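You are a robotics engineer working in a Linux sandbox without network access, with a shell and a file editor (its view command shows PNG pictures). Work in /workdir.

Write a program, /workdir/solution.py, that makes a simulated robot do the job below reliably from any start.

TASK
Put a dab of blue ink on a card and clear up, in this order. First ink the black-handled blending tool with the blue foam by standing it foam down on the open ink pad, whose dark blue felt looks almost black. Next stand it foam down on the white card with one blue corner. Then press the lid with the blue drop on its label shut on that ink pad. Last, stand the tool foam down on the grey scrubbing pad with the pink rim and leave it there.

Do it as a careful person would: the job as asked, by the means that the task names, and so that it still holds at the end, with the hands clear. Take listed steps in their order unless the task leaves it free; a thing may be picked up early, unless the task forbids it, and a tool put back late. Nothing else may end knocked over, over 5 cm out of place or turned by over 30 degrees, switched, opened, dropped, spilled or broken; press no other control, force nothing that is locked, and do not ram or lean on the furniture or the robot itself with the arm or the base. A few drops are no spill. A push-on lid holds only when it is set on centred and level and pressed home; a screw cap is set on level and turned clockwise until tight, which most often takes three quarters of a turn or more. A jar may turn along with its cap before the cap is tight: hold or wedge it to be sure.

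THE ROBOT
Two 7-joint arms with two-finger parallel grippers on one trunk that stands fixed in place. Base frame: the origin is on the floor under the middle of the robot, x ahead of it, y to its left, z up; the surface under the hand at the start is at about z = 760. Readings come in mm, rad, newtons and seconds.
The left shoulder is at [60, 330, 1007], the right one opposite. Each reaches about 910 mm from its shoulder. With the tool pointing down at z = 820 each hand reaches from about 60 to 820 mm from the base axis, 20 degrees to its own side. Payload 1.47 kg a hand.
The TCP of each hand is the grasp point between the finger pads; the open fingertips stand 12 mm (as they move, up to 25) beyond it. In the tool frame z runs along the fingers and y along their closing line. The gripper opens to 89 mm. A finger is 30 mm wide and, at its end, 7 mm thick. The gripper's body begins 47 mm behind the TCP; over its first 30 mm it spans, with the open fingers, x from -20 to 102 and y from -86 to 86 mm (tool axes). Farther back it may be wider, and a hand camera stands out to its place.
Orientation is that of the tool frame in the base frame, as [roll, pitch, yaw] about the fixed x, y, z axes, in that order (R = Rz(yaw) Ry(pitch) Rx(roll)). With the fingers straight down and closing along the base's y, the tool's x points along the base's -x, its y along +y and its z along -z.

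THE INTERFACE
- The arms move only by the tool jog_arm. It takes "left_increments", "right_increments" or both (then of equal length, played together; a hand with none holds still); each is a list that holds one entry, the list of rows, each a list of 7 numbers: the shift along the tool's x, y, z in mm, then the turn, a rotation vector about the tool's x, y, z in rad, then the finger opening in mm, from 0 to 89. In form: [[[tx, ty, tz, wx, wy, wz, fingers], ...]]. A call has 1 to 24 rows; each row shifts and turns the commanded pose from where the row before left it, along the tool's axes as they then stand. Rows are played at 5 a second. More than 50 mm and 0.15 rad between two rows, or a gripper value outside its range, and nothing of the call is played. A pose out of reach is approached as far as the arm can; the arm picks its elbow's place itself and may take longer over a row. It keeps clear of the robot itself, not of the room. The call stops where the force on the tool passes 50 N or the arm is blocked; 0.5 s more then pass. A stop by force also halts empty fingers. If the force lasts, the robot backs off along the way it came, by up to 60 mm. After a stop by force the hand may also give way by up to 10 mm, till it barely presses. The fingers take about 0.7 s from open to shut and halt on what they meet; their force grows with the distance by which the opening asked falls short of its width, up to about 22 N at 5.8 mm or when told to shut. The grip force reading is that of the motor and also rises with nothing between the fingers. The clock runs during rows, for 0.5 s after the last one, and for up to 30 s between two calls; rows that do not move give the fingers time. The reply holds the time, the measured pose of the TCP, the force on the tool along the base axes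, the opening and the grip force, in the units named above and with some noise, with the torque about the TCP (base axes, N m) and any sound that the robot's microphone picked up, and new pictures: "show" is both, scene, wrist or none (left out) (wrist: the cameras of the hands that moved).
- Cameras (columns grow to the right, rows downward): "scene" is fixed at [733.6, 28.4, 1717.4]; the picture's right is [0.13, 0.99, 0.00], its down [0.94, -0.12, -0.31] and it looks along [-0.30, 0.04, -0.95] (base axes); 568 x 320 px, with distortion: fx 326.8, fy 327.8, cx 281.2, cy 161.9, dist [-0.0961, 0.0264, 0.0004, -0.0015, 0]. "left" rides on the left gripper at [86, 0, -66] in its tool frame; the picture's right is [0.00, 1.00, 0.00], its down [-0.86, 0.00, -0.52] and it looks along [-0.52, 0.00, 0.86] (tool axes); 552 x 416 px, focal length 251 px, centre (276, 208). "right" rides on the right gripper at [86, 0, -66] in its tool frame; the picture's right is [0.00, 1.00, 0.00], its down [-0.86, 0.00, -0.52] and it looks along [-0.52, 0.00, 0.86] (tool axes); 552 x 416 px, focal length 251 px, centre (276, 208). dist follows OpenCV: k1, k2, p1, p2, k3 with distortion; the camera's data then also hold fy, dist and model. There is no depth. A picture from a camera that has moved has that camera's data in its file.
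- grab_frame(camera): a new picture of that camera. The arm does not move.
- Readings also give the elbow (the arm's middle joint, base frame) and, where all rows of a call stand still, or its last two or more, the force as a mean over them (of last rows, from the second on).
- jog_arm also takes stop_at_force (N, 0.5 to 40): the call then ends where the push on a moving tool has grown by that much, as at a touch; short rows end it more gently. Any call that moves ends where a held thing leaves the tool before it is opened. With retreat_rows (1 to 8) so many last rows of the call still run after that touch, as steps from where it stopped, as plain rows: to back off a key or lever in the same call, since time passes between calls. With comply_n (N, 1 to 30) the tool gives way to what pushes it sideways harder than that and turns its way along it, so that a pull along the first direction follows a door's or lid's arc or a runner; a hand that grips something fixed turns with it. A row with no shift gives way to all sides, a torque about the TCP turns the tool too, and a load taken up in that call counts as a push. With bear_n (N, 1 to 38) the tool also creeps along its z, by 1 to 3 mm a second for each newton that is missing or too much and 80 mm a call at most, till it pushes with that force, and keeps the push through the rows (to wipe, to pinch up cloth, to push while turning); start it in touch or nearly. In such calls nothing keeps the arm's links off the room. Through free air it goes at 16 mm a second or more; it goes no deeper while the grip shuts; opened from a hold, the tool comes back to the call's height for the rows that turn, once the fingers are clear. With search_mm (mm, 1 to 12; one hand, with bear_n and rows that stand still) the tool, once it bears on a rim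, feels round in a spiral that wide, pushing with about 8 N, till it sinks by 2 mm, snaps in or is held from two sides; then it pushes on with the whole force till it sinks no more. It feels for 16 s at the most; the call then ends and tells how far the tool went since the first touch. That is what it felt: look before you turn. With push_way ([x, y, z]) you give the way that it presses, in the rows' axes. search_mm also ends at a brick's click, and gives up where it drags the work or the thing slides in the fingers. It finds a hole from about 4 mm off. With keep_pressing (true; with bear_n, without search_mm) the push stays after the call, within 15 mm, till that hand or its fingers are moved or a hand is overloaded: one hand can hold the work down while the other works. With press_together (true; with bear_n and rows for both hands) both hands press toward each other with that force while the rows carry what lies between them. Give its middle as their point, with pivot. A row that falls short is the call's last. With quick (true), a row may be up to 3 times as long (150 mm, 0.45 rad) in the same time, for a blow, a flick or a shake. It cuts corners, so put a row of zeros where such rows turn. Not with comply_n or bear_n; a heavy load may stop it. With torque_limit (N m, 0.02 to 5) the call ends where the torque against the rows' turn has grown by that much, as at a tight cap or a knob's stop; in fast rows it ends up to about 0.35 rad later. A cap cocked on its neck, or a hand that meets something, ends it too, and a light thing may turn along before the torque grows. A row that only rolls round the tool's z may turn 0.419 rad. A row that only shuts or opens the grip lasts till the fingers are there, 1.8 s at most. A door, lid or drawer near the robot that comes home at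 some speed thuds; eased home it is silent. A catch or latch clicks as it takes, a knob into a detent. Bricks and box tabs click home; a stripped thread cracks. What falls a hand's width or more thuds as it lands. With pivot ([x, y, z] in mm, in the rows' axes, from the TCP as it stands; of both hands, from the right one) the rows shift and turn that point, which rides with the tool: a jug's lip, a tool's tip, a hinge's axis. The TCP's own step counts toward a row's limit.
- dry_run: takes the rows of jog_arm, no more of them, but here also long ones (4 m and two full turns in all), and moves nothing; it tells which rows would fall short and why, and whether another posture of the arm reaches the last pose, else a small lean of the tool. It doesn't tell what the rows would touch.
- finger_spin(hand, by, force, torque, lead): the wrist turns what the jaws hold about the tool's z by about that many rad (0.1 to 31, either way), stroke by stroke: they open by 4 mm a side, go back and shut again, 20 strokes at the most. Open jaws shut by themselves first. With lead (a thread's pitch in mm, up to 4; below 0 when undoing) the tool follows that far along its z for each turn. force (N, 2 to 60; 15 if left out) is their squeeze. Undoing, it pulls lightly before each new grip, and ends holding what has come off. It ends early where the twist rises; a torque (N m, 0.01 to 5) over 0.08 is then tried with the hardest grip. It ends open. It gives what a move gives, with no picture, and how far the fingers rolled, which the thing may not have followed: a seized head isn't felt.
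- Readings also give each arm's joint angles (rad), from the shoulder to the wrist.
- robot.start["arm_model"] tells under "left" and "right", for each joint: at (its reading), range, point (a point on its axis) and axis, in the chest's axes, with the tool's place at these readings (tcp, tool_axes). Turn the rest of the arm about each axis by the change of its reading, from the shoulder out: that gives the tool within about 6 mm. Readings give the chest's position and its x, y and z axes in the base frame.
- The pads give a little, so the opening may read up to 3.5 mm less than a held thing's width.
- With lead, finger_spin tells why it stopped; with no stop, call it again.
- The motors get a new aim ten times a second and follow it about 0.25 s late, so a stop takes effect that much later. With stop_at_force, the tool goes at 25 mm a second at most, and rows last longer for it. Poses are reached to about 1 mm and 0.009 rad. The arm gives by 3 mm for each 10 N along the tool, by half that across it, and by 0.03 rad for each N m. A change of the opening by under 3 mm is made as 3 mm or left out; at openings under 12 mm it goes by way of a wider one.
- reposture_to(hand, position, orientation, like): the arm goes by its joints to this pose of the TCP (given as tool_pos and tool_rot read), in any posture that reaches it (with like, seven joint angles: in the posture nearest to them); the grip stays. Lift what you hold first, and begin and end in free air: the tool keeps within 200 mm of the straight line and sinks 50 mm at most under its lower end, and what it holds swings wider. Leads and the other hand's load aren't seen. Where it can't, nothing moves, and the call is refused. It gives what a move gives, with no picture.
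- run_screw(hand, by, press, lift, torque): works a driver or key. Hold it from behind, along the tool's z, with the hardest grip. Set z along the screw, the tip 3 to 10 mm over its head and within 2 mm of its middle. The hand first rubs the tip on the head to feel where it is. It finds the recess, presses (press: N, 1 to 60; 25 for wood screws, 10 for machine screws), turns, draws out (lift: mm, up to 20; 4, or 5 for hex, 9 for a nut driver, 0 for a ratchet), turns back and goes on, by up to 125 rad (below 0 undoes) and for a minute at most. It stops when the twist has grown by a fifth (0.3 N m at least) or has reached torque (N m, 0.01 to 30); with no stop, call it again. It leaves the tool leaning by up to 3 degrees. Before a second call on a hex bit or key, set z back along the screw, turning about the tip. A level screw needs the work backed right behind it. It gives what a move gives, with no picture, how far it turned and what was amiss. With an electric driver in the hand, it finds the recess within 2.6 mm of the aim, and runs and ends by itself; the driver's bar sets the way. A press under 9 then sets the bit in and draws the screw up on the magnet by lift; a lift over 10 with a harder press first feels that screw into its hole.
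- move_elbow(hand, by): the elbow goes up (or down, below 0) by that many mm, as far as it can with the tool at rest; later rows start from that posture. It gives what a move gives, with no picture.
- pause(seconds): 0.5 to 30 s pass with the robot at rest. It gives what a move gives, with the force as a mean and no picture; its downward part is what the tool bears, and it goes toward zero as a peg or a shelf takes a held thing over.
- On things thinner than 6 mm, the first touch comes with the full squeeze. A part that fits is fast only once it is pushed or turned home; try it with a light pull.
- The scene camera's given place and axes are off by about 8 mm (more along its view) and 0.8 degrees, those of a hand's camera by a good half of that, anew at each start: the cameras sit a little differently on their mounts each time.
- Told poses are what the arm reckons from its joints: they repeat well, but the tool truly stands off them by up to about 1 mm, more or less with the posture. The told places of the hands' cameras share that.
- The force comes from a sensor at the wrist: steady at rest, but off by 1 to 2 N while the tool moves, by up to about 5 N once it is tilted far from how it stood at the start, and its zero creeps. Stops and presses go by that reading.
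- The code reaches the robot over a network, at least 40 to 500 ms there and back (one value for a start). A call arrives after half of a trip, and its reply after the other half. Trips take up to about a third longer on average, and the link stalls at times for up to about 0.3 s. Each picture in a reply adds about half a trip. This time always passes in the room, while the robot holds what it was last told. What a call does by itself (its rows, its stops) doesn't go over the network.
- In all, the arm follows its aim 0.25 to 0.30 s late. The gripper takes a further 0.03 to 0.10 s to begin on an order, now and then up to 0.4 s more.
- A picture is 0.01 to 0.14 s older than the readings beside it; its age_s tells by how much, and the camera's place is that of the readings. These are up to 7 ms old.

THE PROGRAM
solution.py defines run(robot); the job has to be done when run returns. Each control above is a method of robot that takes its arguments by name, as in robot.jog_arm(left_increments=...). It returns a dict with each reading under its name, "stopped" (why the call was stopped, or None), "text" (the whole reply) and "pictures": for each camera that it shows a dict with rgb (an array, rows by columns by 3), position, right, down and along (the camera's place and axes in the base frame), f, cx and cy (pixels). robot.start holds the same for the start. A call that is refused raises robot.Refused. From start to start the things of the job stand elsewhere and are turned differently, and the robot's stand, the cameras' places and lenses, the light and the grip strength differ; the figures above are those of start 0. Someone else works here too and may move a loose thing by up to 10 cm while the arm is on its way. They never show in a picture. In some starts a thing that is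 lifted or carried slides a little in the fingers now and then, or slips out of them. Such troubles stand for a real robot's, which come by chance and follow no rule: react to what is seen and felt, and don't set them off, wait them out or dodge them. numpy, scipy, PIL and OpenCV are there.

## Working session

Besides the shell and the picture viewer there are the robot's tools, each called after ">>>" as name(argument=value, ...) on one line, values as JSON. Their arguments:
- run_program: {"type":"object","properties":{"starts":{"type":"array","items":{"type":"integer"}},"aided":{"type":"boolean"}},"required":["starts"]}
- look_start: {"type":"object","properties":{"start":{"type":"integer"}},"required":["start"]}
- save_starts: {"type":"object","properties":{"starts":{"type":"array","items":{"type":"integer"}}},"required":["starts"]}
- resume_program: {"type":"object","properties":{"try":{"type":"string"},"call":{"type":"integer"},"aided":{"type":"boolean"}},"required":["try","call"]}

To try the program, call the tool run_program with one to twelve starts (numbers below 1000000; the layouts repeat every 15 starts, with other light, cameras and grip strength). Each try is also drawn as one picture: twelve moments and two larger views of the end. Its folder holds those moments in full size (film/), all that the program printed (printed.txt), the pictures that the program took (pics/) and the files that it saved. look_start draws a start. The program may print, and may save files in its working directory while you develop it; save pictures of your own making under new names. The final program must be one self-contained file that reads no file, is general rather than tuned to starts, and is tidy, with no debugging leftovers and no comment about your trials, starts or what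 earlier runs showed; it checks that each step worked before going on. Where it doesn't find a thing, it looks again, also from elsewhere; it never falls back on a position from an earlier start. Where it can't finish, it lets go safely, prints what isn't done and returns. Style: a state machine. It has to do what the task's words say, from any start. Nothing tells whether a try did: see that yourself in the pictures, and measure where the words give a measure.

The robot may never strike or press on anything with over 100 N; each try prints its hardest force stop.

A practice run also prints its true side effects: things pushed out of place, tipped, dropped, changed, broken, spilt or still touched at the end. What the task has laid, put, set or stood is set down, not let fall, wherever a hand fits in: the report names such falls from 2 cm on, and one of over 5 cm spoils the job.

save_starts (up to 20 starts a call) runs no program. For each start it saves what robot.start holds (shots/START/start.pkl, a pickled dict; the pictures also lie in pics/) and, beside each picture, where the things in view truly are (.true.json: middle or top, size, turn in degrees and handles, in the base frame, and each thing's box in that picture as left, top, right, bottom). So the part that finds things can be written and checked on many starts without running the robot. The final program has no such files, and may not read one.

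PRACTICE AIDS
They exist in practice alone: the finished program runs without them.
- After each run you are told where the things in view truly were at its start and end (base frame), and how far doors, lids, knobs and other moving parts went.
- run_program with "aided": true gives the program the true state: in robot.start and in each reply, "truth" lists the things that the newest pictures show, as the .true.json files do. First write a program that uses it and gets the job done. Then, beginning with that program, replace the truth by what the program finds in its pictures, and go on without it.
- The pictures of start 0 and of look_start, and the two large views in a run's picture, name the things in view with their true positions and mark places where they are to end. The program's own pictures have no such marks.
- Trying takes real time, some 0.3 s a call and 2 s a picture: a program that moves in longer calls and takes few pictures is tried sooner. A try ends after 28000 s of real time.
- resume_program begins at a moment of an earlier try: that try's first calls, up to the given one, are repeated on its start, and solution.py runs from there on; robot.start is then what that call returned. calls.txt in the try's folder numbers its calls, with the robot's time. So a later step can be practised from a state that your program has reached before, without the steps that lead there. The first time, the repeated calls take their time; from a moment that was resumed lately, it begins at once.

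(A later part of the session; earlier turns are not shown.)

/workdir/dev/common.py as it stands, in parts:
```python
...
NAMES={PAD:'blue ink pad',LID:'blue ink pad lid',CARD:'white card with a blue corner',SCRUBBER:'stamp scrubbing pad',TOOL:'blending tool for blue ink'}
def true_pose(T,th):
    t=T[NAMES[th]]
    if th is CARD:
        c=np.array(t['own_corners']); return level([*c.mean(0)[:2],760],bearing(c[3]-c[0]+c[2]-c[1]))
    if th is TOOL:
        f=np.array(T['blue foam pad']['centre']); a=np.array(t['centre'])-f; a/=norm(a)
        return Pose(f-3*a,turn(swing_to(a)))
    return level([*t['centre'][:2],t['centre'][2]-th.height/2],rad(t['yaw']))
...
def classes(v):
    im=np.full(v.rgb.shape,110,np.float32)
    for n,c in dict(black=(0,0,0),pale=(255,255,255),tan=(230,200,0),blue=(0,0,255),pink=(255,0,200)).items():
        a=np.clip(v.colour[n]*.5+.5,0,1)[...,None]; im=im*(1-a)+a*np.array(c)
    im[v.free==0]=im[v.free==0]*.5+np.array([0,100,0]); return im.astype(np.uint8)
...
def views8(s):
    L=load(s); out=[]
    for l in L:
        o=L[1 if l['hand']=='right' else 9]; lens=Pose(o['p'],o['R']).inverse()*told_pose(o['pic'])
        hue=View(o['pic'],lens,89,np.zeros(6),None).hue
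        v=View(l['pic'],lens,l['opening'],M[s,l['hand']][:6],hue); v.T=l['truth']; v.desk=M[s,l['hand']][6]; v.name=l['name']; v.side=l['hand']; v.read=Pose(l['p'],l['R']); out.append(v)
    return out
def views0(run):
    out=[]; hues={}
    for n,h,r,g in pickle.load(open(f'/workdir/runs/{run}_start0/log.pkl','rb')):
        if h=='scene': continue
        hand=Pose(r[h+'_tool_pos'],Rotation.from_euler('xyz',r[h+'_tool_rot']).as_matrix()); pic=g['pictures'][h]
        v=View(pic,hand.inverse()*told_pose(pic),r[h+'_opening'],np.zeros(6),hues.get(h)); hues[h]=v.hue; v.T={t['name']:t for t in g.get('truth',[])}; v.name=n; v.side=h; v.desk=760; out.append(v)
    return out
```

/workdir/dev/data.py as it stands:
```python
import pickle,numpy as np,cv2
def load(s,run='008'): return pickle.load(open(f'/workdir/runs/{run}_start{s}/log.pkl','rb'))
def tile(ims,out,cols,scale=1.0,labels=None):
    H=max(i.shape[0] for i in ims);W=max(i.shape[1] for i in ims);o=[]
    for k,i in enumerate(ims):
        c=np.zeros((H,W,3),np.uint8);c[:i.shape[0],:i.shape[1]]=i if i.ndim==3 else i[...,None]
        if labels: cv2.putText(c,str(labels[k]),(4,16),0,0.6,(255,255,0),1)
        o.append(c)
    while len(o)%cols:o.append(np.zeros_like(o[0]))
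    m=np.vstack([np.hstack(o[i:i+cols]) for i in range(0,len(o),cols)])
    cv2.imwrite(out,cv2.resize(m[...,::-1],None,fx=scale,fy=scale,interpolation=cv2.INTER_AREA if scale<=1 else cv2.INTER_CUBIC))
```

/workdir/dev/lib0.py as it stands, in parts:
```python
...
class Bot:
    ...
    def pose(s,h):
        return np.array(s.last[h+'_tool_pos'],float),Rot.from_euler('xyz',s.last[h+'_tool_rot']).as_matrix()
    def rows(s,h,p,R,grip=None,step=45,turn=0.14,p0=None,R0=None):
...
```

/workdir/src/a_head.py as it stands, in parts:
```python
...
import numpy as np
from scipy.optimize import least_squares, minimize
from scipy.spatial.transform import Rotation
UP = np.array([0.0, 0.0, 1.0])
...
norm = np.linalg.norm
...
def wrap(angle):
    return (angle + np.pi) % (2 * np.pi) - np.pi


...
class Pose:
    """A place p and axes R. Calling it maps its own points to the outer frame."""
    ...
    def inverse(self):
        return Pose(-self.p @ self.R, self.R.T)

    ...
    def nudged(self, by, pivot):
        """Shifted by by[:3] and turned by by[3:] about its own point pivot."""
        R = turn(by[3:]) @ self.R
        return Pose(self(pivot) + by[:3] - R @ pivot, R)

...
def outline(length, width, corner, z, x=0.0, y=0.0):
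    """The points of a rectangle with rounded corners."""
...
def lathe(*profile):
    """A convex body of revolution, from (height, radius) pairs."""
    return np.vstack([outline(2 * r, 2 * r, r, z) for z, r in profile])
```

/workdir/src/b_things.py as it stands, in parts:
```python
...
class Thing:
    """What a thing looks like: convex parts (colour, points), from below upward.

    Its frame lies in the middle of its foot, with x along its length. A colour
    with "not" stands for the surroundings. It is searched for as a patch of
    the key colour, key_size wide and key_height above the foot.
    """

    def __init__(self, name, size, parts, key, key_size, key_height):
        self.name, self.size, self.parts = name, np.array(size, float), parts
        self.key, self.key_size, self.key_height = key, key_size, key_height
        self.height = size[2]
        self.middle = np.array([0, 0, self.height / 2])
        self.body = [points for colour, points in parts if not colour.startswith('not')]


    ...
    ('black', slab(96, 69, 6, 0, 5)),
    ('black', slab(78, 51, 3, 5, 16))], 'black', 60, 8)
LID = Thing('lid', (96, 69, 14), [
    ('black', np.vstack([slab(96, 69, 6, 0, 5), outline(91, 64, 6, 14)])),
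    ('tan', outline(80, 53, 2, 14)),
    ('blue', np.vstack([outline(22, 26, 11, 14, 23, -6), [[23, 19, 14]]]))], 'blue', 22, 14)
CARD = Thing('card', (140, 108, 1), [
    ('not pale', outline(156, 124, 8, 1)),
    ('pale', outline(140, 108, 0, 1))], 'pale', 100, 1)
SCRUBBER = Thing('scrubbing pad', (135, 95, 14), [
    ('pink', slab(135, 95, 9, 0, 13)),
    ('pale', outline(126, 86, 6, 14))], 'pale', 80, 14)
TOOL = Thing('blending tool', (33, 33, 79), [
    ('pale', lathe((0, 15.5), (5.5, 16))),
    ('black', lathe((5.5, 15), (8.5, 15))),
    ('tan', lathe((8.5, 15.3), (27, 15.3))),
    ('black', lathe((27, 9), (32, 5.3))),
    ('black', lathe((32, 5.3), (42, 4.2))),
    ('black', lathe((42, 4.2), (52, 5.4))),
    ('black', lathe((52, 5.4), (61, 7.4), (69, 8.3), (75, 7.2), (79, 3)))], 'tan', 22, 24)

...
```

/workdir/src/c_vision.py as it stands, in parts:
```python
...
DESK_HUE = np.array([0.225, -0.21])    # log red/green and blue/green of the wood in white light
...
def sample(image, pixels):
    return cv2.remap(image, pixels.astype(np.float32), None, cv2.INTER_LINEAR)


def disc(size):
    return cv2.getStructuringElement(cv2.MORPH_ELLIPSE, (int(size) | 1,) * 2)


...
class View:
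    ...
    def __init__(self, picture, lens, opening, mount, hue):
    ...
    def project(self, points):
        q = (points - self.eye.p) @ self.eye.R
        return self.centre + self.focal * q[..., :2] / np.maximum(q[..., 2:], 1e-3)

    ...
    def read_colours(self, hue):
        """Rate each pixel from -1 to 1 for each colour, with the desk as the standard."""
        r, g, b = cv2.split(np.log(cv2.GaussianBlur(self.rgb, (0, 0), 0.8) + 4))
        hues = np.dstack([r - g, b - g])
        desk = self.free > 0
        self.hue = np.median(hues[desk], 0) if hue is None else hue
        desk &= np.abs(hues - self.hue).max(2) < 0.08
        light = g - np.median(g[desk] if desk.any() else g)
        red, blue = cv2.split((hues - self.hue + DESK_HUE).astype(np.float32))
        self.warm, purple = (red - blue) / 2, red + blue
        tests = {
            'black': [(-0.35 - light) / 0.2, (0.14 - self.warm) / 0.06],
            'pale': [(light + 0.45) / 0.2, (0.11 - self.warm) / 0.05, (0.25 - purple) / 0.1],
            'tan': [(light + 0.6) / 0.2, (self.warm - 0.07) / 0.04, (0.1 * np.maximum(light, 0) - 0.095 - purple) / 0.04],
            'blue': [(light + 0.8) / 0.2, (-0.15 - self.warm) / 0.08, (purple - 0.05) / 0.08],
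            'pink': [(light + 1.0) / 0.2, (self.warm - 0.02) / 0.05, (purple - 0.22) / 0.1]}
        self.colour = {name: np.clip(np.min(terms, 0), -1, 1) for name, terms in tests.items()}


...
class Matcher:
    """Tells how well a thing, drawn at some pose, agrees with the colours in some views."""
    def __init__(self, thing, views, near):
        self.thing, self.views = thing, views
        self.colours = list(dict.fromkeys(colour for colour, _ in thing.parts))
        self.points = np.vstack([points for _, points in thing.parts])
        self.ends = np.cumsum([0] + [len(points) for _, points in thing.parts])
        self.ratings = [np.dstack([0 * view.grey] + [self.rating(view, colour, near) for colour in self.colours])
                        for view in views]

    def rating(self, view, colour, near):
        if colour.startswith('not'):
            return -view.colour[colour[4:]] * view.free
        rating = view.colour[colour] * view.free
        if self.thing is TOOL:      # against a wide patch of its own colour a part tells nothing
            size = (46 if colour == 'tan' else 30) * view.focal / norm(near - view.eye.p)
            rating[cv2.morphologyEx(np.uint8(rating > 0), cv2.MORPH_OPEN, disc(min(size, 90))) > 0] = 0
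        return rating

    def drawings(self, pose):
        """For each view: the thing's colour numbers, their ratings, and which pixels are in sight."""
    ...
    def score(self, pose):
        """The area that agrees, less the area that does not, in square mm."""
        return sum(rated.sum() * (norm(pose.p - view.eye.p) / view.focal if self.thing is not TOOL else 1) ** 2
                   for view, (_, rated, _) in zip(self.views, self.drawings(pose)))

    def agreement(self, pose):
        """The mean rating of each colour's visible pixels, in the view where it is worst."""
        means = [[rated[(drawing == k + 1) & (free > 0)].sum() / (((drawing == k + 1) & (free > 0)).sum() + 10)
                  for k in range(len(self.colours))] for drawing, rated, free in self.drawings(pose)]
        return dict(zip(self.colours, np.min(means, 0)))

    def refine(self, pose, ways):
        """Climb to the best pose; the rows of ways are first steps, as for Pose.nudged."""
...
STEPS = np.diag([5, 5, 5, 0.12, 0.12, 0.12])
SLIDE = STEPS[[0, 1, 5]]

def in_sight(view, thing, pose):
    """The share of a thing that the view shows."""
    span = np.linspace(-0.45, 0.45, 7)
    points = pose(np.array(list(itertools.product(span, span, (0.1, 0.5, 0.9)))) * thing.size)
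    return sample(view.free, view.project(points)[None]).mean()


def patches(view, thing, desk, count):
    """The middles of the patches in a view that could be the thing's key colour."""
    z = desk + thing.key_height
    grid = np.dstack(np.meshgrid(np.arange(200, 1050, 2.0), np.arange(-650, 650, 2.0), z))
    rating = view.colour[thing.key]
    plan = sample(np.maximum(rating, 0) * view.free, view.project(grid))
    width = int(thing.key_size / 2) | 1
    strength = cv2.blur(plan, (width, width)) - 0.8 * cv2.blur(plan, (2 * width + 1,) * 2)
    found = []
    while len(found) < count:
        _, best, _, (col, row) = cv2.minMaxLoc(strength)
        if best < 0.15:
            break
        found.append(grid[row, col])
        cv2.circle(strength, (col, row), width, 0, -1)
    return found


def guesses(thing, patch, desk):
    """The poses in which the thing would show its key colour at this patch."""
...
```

View /workdir/dev/a.png

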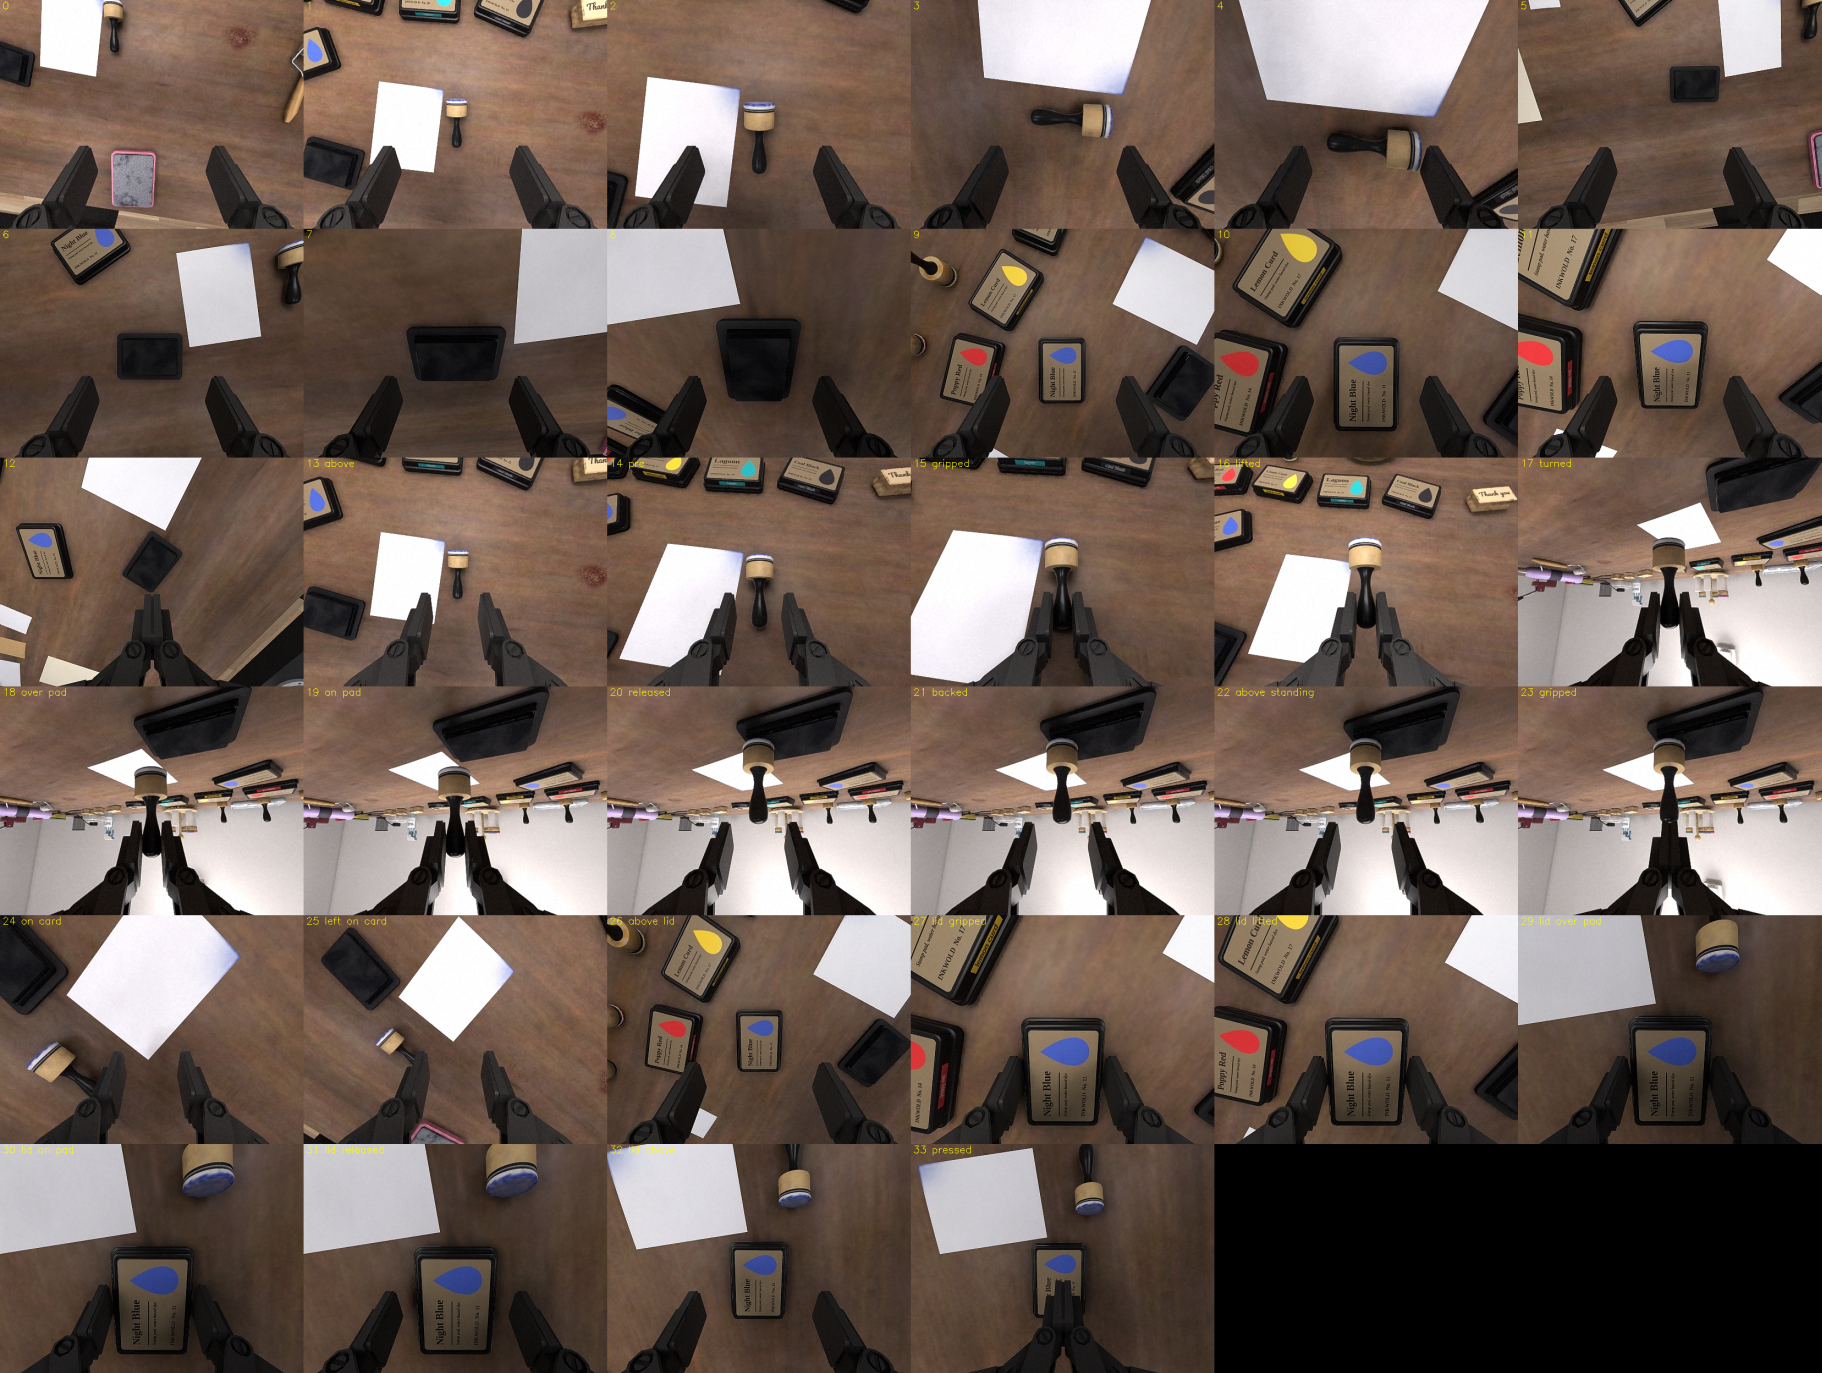

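```bash
cd /workdir/src; python - <<'E'
s=open('c_vision.py').read()
s=s.replace("""            size = (46 if colour == 'tan' else 30) * view.focal / norm(near - view.eye.p)
            rating[cv2.morphologyEx(np.uint8(rating > 0), cv2.MORPH_OPEN, disc(min(size, 90))) > 0] = 0
""","""            radius = (23 if colour == 'tan' else 15) * view.focal / norm(near - view.eye.p)
            core = cv2.distanceTransform(np.uint8(rating > 0), cv2.DIST_L2, 5) > radius
            wide = cv2.distanceTransform(np.uint8(~core), cv2.DIST_L2, 5) < 1.2 * radius
            rating[wide & (rating > 0)] = 0.1
""")
s=s.replace("""        \"\"\"The area that agrees, less the area that does not, in square mm.\"\"\"
        return sum(rated.sum() * (norm(pose.p - view.eye.p) / view.focal if self.thing is not TOOL else 1) ** 2
                   for view, (_, rated, _) in zip(self.views, self.drawings(pose)))
""","""        \"\"\"The pixels that agree, less those that do not.\"\"\"
        return sum(rated.sum() for _, rated, _ in self.drawings(pose))
""")
open('c_vision.py','w').write(s)
E
cd ../dev; cat > v6.py <<'E'
from common import *
def cornerblue(v,pose):
    pts=np.array([[sx*(70-d),sy*(54-d),1] for sx,sy in ((1,1),(-1,1),(-1,-1),(1,-1)) for d in (5,8,11)])
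    w=sample(v.warm,v.project(pose(pts))[None]).reshape(4,3).mean(1); return (np.median(w)-w).round(2)
def foamblue(v,pose):
    pts=lathe(*[(z,r) for z,r in ((-2,14),(0,14),(0,16),(1.5,16),(0,8))]); return float(np.percentile(sample(v.warm,v.project(pose(pts))[None]),3))
R=[]
for s in list(range(1,13))+[0]:
    for i,v in enumerate(views8(s) if s else views0('002')+views0('004')):
        for th in NAMES:
            if NAMES[th] not in v.T or (th is TOOL and 'blue foam pad' not in v.T): tp=None
            else: tp=true_pose(v.T,th)
            t=time.time(); rows=[]
            for p in patches(v,th,v.desk,10 if th is TOOL else 4):
                m=Matcher(th,[v],p); pose=max(guesses(th,p,v.desk),key=m.score); a0=m.agreement(pose); pose=m.refine(pose,SLIDE)
                a=m.agreement(pose); ex=cornerblue(v,pose) if th is CARD else foamblue(v,pose) if th is TOOL else 0
                err=None if tp is None else (norm((pose(th.middle)-tp(th.middle))[:2]), np.degrees(np.arccos(pose.R[:,2]@tp.R[:,2]) if th is TOOL else wrap(2*(pose.yaw-tp.yaw))/2))
                rows.append(dict(a=a,a0=a0,ex=ex,err=err,sight=in_sight(v,th,pose),p=pose.p,tilt=pose.tilt))
            R.append(dict(s=s,i=i,th=th.name,rows=rows,t=time.time()-t,sight=0 if tp is None else in_sight(v,th,tp)))
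pickle.dump(R,open('search.pkl','wb'))
E
time python v6.py; cat > v7.py <<'E'
import pickle,numpy as np
R=pickle.load(open('search.pkl','rb'))
for th in dict.fromkeys(r['th'] for r in R):
    Q=[r for r in R if r['th']==th]; print('==',th,'time',np.mean([r['t'] for r in Q]).round(2))
    good=[x for r in Q for x in r['rows'] if x['err'] and x['err'][0]<12 and x['sight']>.6]; bad=[(r['s'],r['i'],x) for r in Q for x in r['rows'] if x['err'] and x['err'][0]>=12 and x['sight']>.6]
    print(' missed',[(r['s'],r['i'],round(r['sight'],2)) for r in Q if r['sight']>.75 and not any(x['err'][0]<12 for x in r['rows'])])
    print(' n',len(good),'err',np.percentile([x['err'][0] for x in good],[50,90,100]).round(1),np.percentile([abs(x['err'][1]) for x in good],[50,90,100]).round(1))
    for c in good[0]['a']: print('  ',c,np.percentile([x['a'][c] for x in good],[0,5,50]).round(2))
    bad.sort(key=lambda b:-np.mean(list(b[2]['a'].values())))
    for s,i,x in bad[:7]: print('   bad',s,i,x['p'].round(),{k:round(float(v),2) for k,v in x['a'].items()},round(x['sight'],2),np.round(x['ex'],2))
    if th=='card': print(np.percentile([x['ex'].max() for x in good],[0,5,10,25,50]))
    if 'tool' in th: print(np.percentile([x['ex'] for x in good],[50,75,90,95,100]))
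E
python v7.py
```

```text
== open ink pad time 0.05
 missed [(0, 29, np.float64(1.0)), (0, 30, np.float64(0.99)), (0, 31, np.float64(1.0)), (0, 32, np.float64(1.0))]
 n 174 err [1.4 2.7 7.3] [ 0.5  1.7 59.3]
   not black [0.65 0.82 0.96]
   black [0.57 0.73 0.88]
   bad 7 2 [ 256. -173.  761.] {'not black': 0.64, 'black': 0.97} 0.65 0
   bad 2 4 [ 216. -162.  761.] {'not black': 0.54, 'black': 0.94} 0.61 0
   bad 0 17 [ 974. -177.  760.] {'not black': 0.88, 'black': 0.59} 1.0 0
   bad 10 1 [316. -83. 760.] {'not black': 0.72, 'black': 0.75} 0.86 0
   bad 0 17 [ 963. -167.  760.] {'not black': 0.84, 'black': 0.58} 1.0 0
   bad 5 2 [ 255. -178.  760.] {'not black': 0.41, 'black': 0.98} 0.71 0
   bad 0 17 [1045. -209.  760.] {'not black': 0.86, 'black': 0.48} 1.0 0
== lid time 0.02
 missed []
 n 130 err [ 1.3  3.5 11.7] [ 0.6  1.3 89.6]
   black [-0.43 -0.27  0.01]
   tan [-0.09  0.2   0.72]
   blue [-0.31  0.48  0.85]
== card time 0.06
 missed [(0, 2, np.float64(0.76)), (0, 18, np.float64(1.0)), (0, 19, np.float64(1.0))]
 n 228 err [1.2 2.7 9.2] [ 0.3  0.8 62.2]
   not pale [0.13 0.64 0.83]
   pale [0.52 0.97 0.99]
   bad 10 8 [720. 415. 760.] {'not pale': 0.9, 'pale': 0.97} 1.0 [-0.01 -0.01  0.01  0.02]
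   bad 10 8 [720. 415. 760.] {'not pale': 0.9, 'pale': 0.97} 1.0 [-0.01 -0.01  0.01  0.02]
   bad 11 9 [669. 465. 760.] {'not pale': 0.94, 'pale': 0.94} 0.94 [-0.02 -0.01  0.01  0.02]
   bad 10 9 [721. 416. 760.] {'not pale': 0.95, 'pale': 0.92} 1.0 [-0.01 -0.    0.01  0.  ]
   bad 12 2 [ 569. -366.  761.] {'not pale': 0.95, 'pale': 0.83} 0.65 [ 0.    0.   -0.09  0.03]
   bad 11 3 [ 532. -129.  760.] {'not pale': 1.0, 'pale': 0.76} 0.84 [-0.14 -0.02  0.12  0.02]
   bad 7 8 [719. 413. 760.] {'not pale': 0.95, 'pale': 0.8} 1.0 [-0.   -0.    0.    0.01]
[0.   0.   0.01 0.08 0.09]
== scrubbing pad time 0.07
 missed []
 n 75 err [1.  2.  2.8] [0.4 1.  1.6]
   pink [0.57 0.65 0.88]
   pale [0.8  0.82 0.87]
   bad 9 1 [640. -84. 760.] {'pink': -0.98, 'pale': 1.0} 1.0 0
   bad 9 2 [644. -90. 760.] {'pink': -0.98, 'pale': 1.0} 1.0 0
   bad 1 9 [643.  32. 760.] {'pink': -0.99, 'pale': 1.0} 1.0 0
   bad 12 1 [639. -31. 761.] {'pink': -0.99, 'pale': 1.0} 1.0 0
   bad 5 1 [689. -30. 760.] {'pink': -0.99, 'pale': 1.0} 1.0 0
   bad 11 1 [690. -30. 760.] {'pink': -0.99, 'pale': 1.0} 1.0 0
   bad 5 1 [684. -37. 760.] {'pink': -0.99, 'pale': 1.0} 1.0 0
== blending tool time 0.26
 missed [(0, 16, np.float64(0.8)), (0, 17, np.float64(0.82)), (0, 18, np.float64(0.81)), (0, 19, np.float64(0.8)), (0, 20, np.float64(1.0)), (0, 21, np.float64(1.0)), (0, 22, np.float64(1.0)), (0, 23, np.float64(0.89))]
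 n 135 err [1.9 4.3 6.3] [1.1 2.6 4.7]
   pale [-0.04  0.29  0.63]
   black [0.1  0.17 0.31]
   tan [0.46 0.71 0.8 ]
   bad 0 16 [779. -41. 782.] {'pale': 0.84, 'black': 0.13, 'tan': 0.99} 0.9 -0.01
   bad 0 16 [778. -38. 782.] {'pale': 0.8, 'black': 0.14, 'tan': 0.99} 0.9 -0.01
   bad 2 6 [ 954. -125.  783.] {'pale': 0.0, 'black': 0.49, 'tan': 0.14} 0.65 0.0
   bad 5 2 [726. 149. 782.] {'pale': 0.0, 'black': 0.51, 'tan': 0.03} 0.65 0.18
   bad 0 16 [901.  -6. 782.] {'pale': 0.13, 'black': -0.26, 'tan': 0.65} 1.0 -0.7
   bad 6 0 [ 926. -195.  782.] {'pale': 0.0, 'black': 0.17, 'tan': 0.26} 0.77 0.0
   bad 0 14 [917.   6. 782.] {'pale': -0.21, 'black': -0.24, 'tan': 0.88} 0.9 -0.68
[-0.10075277 -0.04659246 -0.01941053 -0.01057547  0.02368011]/workdir/dev/v6.py:17: RuntimeWarning: invalid value encountered in arccos
  err=None if tp is None else (norm((pose(th.middle)-tp(th.middle))[:2]), np.degrees(np.arccos(pose.R[:,2]@tp.R[:,2]) if th is TOOL else wrap(2*(pose.yaw-tp.yaw))/2))

real	1m45.498s
user	1m44.551s
sys	0m1.816s
```

```bash
cd /workdir/src; python - <<'E'
s=open('c_vision.py').read()
s=s.replace("""        light = g - np.median(g[desk] if desk.any() else g)
""","""        weight = desk.astype(np.float32) + 0.02
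        light = g - soften(np.where(desk, g, np.median(g[desk] if desk.any() else g)) * weight) / soften(weight)
""")
s=s.replace("""'black': [(-0.35 - light) / 0.2, (0.14 - self.warm) / 0.06],""","""'black': [(-0.05 - light - 2.4 * np.maximum(self.warm, 0)) / 0.2, (0.3 + self.warm) / 0.1],""")
s=s.replace("""'pale': [(light + 0.45) / 0.2,""","""'pale': [(light + 0.25) / 0.2,""")
s=s.replace("""def disc(size):""","""def soften(image):
    return cv2.blur(cv2.blur(image, (71, 71)), (71, 71))


def disc(size):""")
open('c_vision.py','w').write(s)
E
cd ../dev; cat > v5.py <<'E'
from common import *
V=views0('002')+views0('004')
W=[V[i] for i in (3,7,15,18,20,24,29,32)]+[views8(3)[12],views8(9)[9],views8(2)[9],views8(10)[5]]
tile([classes(v) for v in W],'a.png',3,1)
E
python v5.py
```

```text
(no output)
```

View /workdir/dev/a.png

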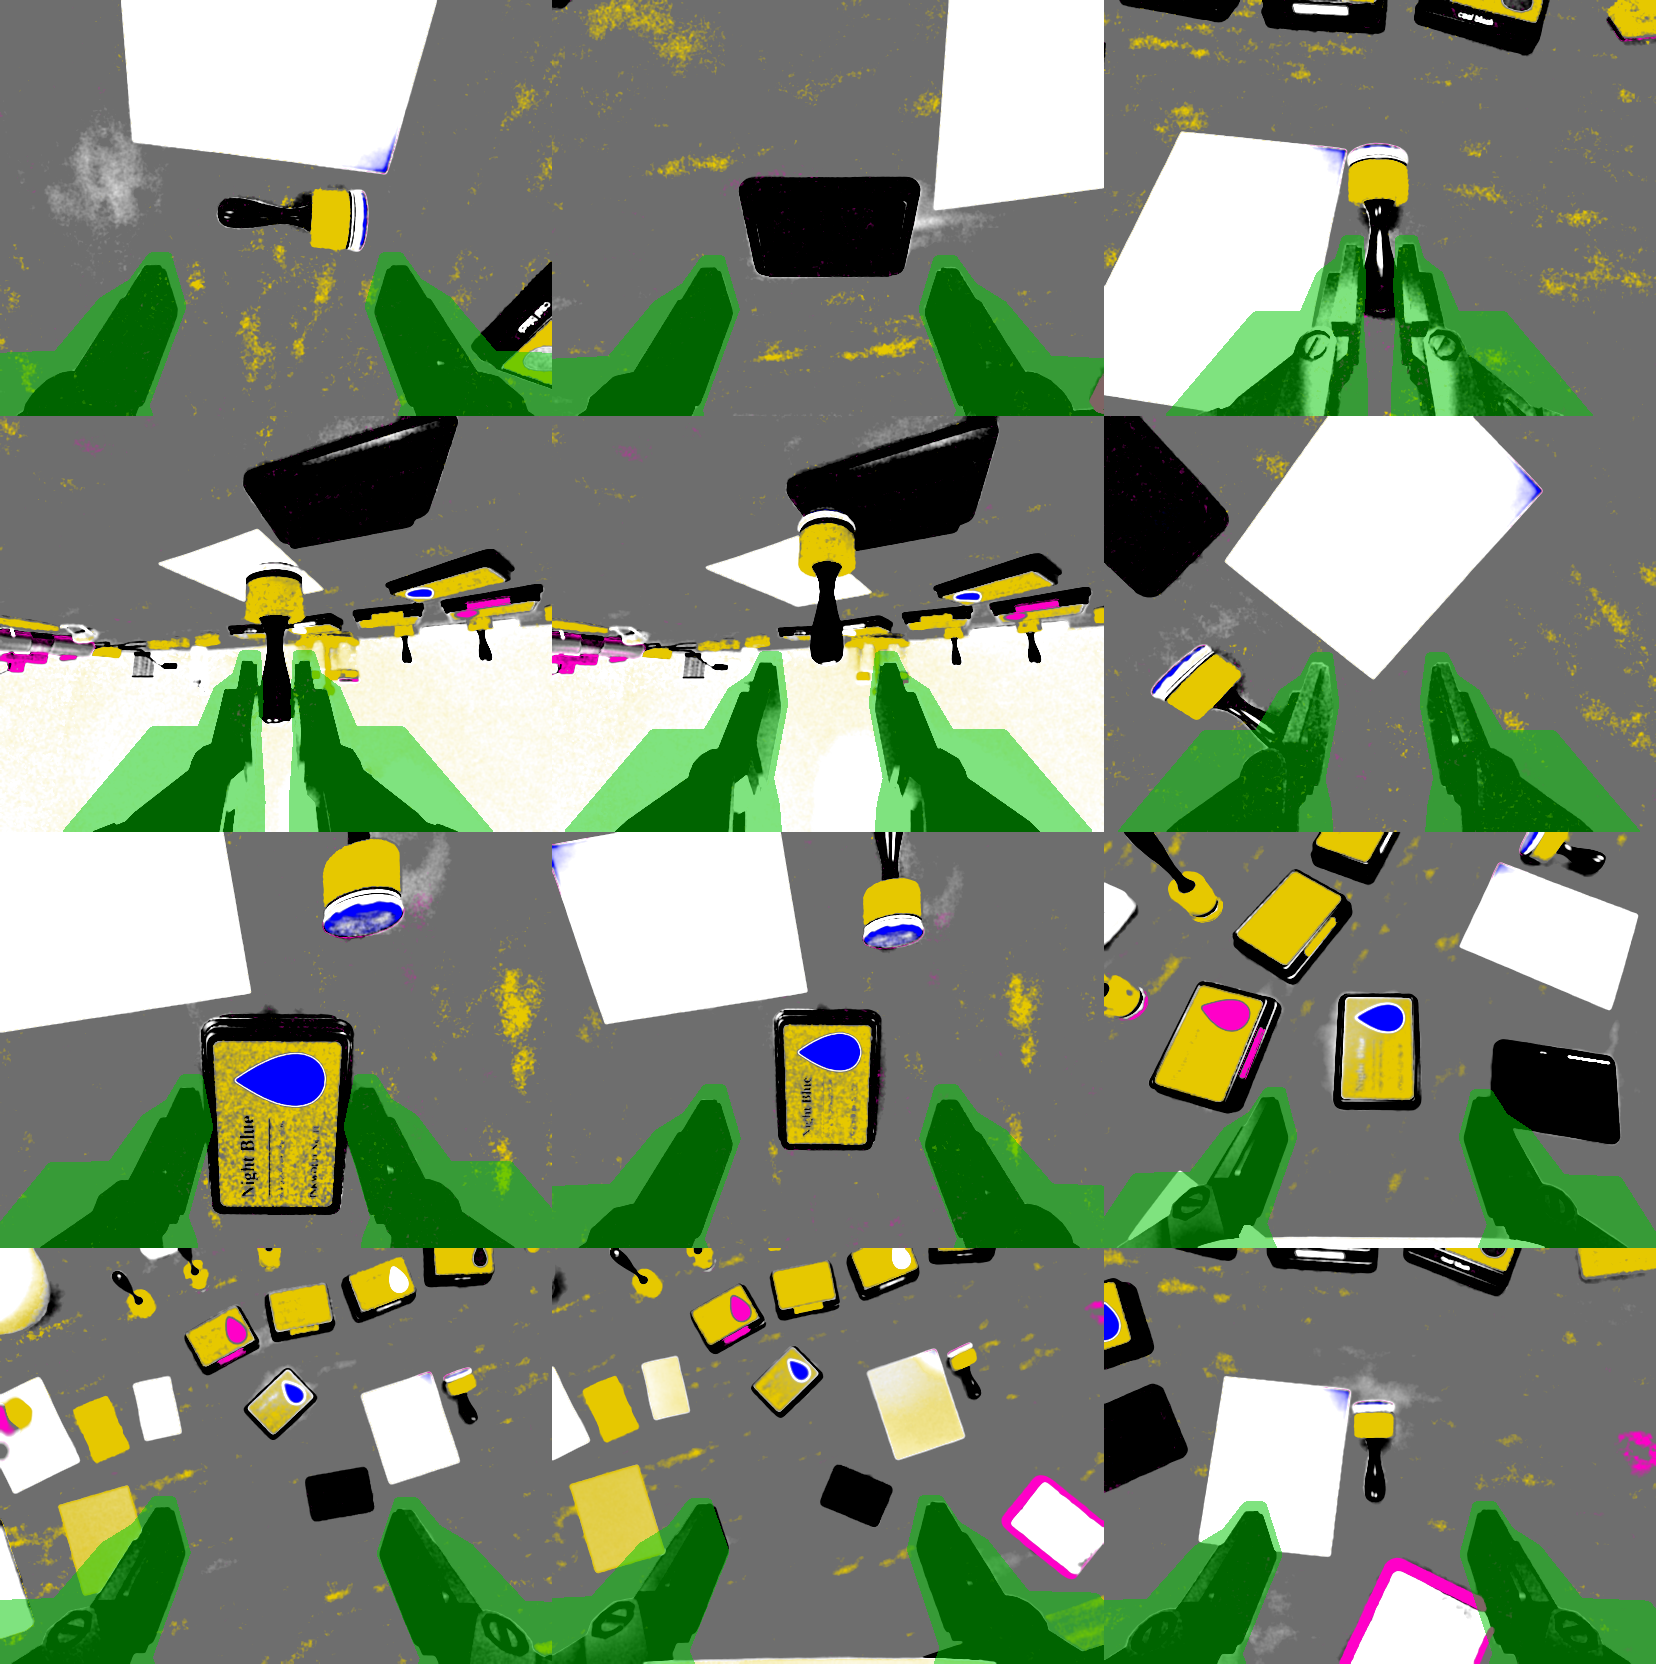

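```bash
cd /workdir/src; python - <<'E'
s=open('c_vision.py').read()
s=s.replace("""        red, blue = cv2.split((hues - self.hue + DESK_HUE).astype(np.float32))
""","""        unclipped = np.clip((252 - self.rgb.min(2, keepdims=True)) / 15, 0, 1)
        red, blue = cv2.split(np.float32((hues - self.hue + DESK_HUE) * unclipped))
""")
s=s.replace("np.arange(200, 1050, 2.0)","np.arange(330, 950, 2.0)")
s+='''

def is_right_one(view, thing, pose):
    """Does it show the blue that tells it from others of its kind?"""
    if thing is TOOL:
        rim = np.vstack([outline(2 * r, 2 * r, r, z) for z in (-2, 0, 2) for r in (12, 14, 16)])
        return np.sort(sample(view.colour['blue'], view.project(pose(rim))[None])[0])[-6] > -0.3
    if thing is CARD:
        corners = np.stack([outline(140 - 2 * d, 108 - 2 * d, 0, 1)[::5] for d in (5, 8, 11)])
        warm = np.sort(sample(view.warm, view.project(pose(corners))).mean(0))
        return warm[1] - warm[0] > 0.04 and warm[3] - warm[1] < 0.05
    return True


def search(view, thing, desk, last=None):
    """The pose of the thing in a view, or None; last is where it was seen before."""
    found = []
    for patch in patches(view, thing, desk, 8 if thing is TOOL else 4):
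        matcher = Matcher(thing, [view], patch)
        pose = matcher.refine(max(guesses(thing, patch, desk), key=matcher.score), SLIDE)
        familiar = last is not None and norm(pose.p - last.p) < 180
        if matcher.accepts(pose) and (familiar or is_right_one(view, thing, pose)):
            found.append((familiar + np.mean(matcher.agreement(pose)), pose))
    return max(found, key=lambda entry: entry[0])[1] if found else None


def trace(view, thing, pose, doubt):
    """Fit the lid's label or the pad's flange to its edges in a view, to a fraction of a pixel.

    doubt bounds the change of the pose, as for Pose.nudged. Gives None where the edges are not there.
    """
    half, margin, rising = (LABEL / 2, 4, -1) if thing is LID else (FLANGE / 2, 9, 1)
    points, outward = [], []
    for axis, side in itertools.product((0, 1), (-1, 1)):
        normal, along = side * np.eye(3)[axis], np.eye(3)[1 - axis]
        faces_eye = pose.inverse()(view.eye.p) @ normal > half[axis]
        z = LID.height if thing is LID else 0 if faces_eye else FLANGE_HEIGHT
        for t in np.arange(margin - half[1 - axis], half[1 - axis] - margin, 1.5):
            points.append([half[axis] * normal + (t + d) * along + z * UP for d in (-0.5, 0, 0.5)])
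            outward.append(normal)
    points, outward = np.array(points), np.array(outward)
    x = np.zeros(6)
    for reach in (7, 4, 2.5):
        pixels = view.project(pose.nudged(x, thing.middle)(points))
        beyond = view.project(pose.nudged(x, thing.middle)(points[:, 1] + outward)) - pixels[:, 1]
        normals = (pixels[:, 2] - pixels[:, 0])[:, ::-1] * [1, -1]
        normals *= (np.sign((normals * beyond).sum(1)) / norm(normals, axis=1))[:, None]
        offsets = np.arange(-reach - 1, reach + 1.1, 0.25)
        lines = [pixels[:, k, None] + offsets[:, None] * normals[:, None] for k in range(3)]
        profile = np.mean([sample(view.grey, line) for line in lines], 0)
        slope = rising * cv2.GaussianBlur(np.gradient(profile, axis=1), (0, 1), 3, sigmaY=0)
        peak = slope[:, 4:-4].argmax(1) + 4
        before, at, after = (slope[np.arange(len(peak)), peak + d] for d in (-1, 0, 1))
        edge = offsets[peak] + 0.125 * (after - before) / np.maximum(2 * at - before - after, 1e-6)
        seen = sample(view.free, lines[1]).min(1) > 0
        good = seen & (at > 0.015 * profile.mean(1)) & (at >= np.maximum(before, after))
        target = pixels[:, 1] + edge[:, None] * normals

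        def gaps(x):
            return ((view.project(pose.nudged(x, thing.middle)(points[:, 1])) - target) * normals).sum(1)[good]

        x = least_squares(lambda x: np.r_[gaps(x), x / doubt], x, loss='soft_l1' if reach > 5 else 'cauchy',
                          f_scale=0.4, x_scale=STEPS.diagonal()).x
    close = np.abs(gaps(x)) < 0.8
    if close.sum() < 0.7 * seen.sum() or np.abs(outward[good][close]).sum(0)[:2].min() < 15:
        return None
    return pose.nudged(x, thing.middle)
'''
s=s.replace("cv2.GaussianBlur(np.gradient(profile, axis=1), (0, 1), 3, sigmaY=0)","gaussian_filter1d(profile, 3, axis=1, order=1)")
s=s.replace('''        means = [[rated[(drawing == k + 1) & (free > 0)].sum() / (((drawing == k + 1) & (free > 0)).sum() + 10)
                  for k in range(len(self.colours))] for drawing, rated, free in self.drawings(pose)]
        return dict(zip(self.colours, np.min(means, 0)))
''','''        bins = len(self.colours) + 1
        return np.min([np.bincount(drawing.ravel(), rated.ravel(), bins)
                       / (np.bincount(drawing.ravel(), free.ravel(), bins) + 10)
                       for drawing, rated, free in self.drawings(pose)], 0)[1:]

    def accepts(self, pose):
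        """Is enough of the thing in sight, and does it look as it should?"""
        span = np.linspace(-0.45, 0.45, 7)
        points = pose(np.array(list(itertools.product(span, span, (0.1, 0.5, 0.9)))) * self.thing.size)
        sight = min(sample(view.free, view.project(points)[None]).mean() for view in self.views)
        return sight > 0.4 and all(self.agreement(pose) > self.thing.least)
''')
i=s.index('def in_sight'); j=s.index('def patches'); s=s[:i]+s[j:]
open('c_vision.py','w').write(s)
s=open('a_head.py').read()
s=s.replace("from scipy.optimize","from scipy.ndimage import gaussian_filter1d\nfrom scipy.optimize")
open('a_head.py','w').write(s)
s=open('b_things.py').read()
s=s.replace("def __init__(self, name, size, parts, key, key_size, key_height):\n        self.name, self.size, self.parts = name, np.array(size, float), parts","def __init__(self, name, size, parts, least, key, key_size, key_height):\n        self.name, self.size, self.parts, self.least = name, np.array(size, float), parts, least")
s=s.replace("""    with "not" stands for the surroundings. It is searched for as a patch of
    the key colour, key_size wide and key_height above the foot.""","""    with "not" stands for the surroundings; least is how well each colour has
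    to agree with a picture. It is searched for as a patch of the key colour,
    key_size wide and key_height above the foot.""")
s=s.replace("], 'black', 60, 8)","], (0.4, 0.65), 'black', 60, 8)").replace("], 'blue', 22, 14)","], (0.1, 0.0, 0.3), 'blue', 22, 14)").replace("], 'pale', 100, 1)","], (0.4, 0.8), 'pale', 100, 1)").replace("], 'pale', 80, 14)","], (0.3, 0.4), 'pale', 80, 14)").replace("], 'tan', 22, 24)","], (-0.6, 0.05, 0.3), 'tan', 22, 24)")
s=s.replace("BULB =","LABEL = np.array([80.0, 53.0])         # on the lid\nFLANGE = np.array([96.0, 69.0])        # the ink pad's foot\nFLANGE_HEIGHT = 5\nBULB =")
open('b_things.py','w').write(s)
E
cd ../dev; cat >> common.py <<'E'
def in_sight(view, thing, pose):
    span = np.linspace(-0.45, 0.45, 7)
    points = pose(np.array(list(itertools.product(span, span, (0.1, 0.5, 0.9)))) * thing.size)
    return float(sample(view.free, view.project(points)[None]).mean())
def error(th,pose,tp):
    return float(norm((pose(th.middle)-tp(th.middle))[:2])), float(np.degrees(np.arccos(min(1,pose.R[:,2]@tp.R[:,2])) if th is TOOL else wrap(2*(pose.yaw-tp.yaw))/2))
E
cat > v6.py <<'E'
from common import *
St={}
for s in list(range(1,13))+[0]:
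    for i,v in enumerate(views8(s) if s else (views0('002')+views0('004'))[:15]):
        for th in NAMES:
            if NAMES[th] not in v.T or (th is TOOL and 'blue foam pad' not in v.T): continue
            tp=true_pose(v.T,th); sight=in_sight(v,th,tp); d=St.setdefault(th.name,dict(ok=[],miss=[],wrong=[],a=[],unid=0))
            pose=search(v,th,v.desk)
            if pose is None:
                pose=search(v,th,v.desk,tp); d['unid']+=pose is not None
            if pose is None:
                if sight>.7: d['miss'].append((s,i,round(sight,2),Matcher(th,[v],tp.p).agreement(tp).round(2).tolist()))
                continue
            e=error(th,pose,tp); a=Matcher(th,[v],pose.p).agreement(pose)
            if e[0]>8 or abs(e[1])>8: d['wrong'].append((s,i,np.round(e).tolist(),pose.p.round().tolist(),round(in_sight(v,th,pose),2),a.round(2).tolist()))
            else: d['ok'].append(e); d['a'].append(a)
for k,d in St.items():
    print(k,len(d['ok']),'unidentified',d['unid'],np.percentile(np.abs(d['ok']),[50,95,100],axis=0).round(1).tolist(),np.percentile(d['a'],[0,5,50],axis=0).round(2).tolist()); print('  miss',d['miss']); print('  wrong',*d['wrong'],sep='\n    ')
E
time python v6.py
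```

```text
open ink pad 139 unidentified 0 [[1.2, 0.5], [2.5, 1.3], [4.2, 2.6]] [[0.92, 0.81], [0.97, 0.85], [0.99, 0.93]]
  miss []
  wrong
    (2, 12, [18.0, -90.0], [587.0, 125.0, 758.0], 0.6, [0.79, 0.81])
lid 115 unidentified 0 [[1.4, 0.6], [3.2, 1.4], [4.2, 1.9]] [[0.16, 0.01, 0.48], [0.35, 0.28, 0.74], [0.6, 0.74, 0.86]]
  miss [(3, 9, 1.0, [0.16, -0.14, 0.41]), (3, 10, 1.0, [0.26, -0.18, 0.52]), (4, 9, 1.0, [0.21, -0.13, 0.61]), (5, 9, 1.0, [0.39, -0.02, 0.49]), (5, 10, 1.0, [0.66, -0.07, 0.75]), (6, 9, 1.0, [0.31, -0.04, 0.57]), (7, 9, 1.0, [0.16, -0.1, 0.61]), (8, 9, 1.0, [0.25, -0.02, 0.57]), (9, 9, 1.0, [0.28, -0.1, 0.46]), (10, 9, 1.0, [0.42, -0.16, 0.66])]
  wrong
card 157 unidentified 31 [[1.2, 0.3], [2.9, 0.9], [4.5, 1.2]] [[0.49, 0.88], [0.66, 0.98], [0.83, 0.99]]
  miss [(0, 2, 0.76, [0.69, 0.99])]
  wrong
    (7, 9, [575.0, 9.0], [906.0, 477.0, 760.0], 0.53, [0.93, 0.93])
    (10, 9, [577.0, 8.0], [908.0, 478.0, 760.0], 0.43, [0.96, 0.97])
scrubbing pad 66 unidentified 0 [[1.0, 0.4], [2.6, 1.1], [2.8, 1.2]] [[0.58, 0.8], [0.67, 0.81], [0.87, 0.87]]
  miss []
  wrong
blending tool 113 unidentified 55 [[2.0, 0.7], [4.8, 2.5], [7.2, 4.1]] [[-0.0, 0.15, 0.52], [0.24, 0.18, 0.67], [0.61, 0.69, 0.79]]
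  miss []
  wrong
    (2, 7, [270.0, 33.0], [799.0, 141.0, 783.0], 0.41, [0.0, 0.34, 0.83])
    (5, 10, [186.0, 62.0], [906.0, -80.0, 782.0], 0.5, [0.0, -0.11, 0.79])
    (12, 11, [192.0, 61.0], [855.0, -62.0, 782.0], 0.65, [0.0, -0.29, 0.19])
real	1m55.104s
user	1m54.715s
sys	0m1.283s
```

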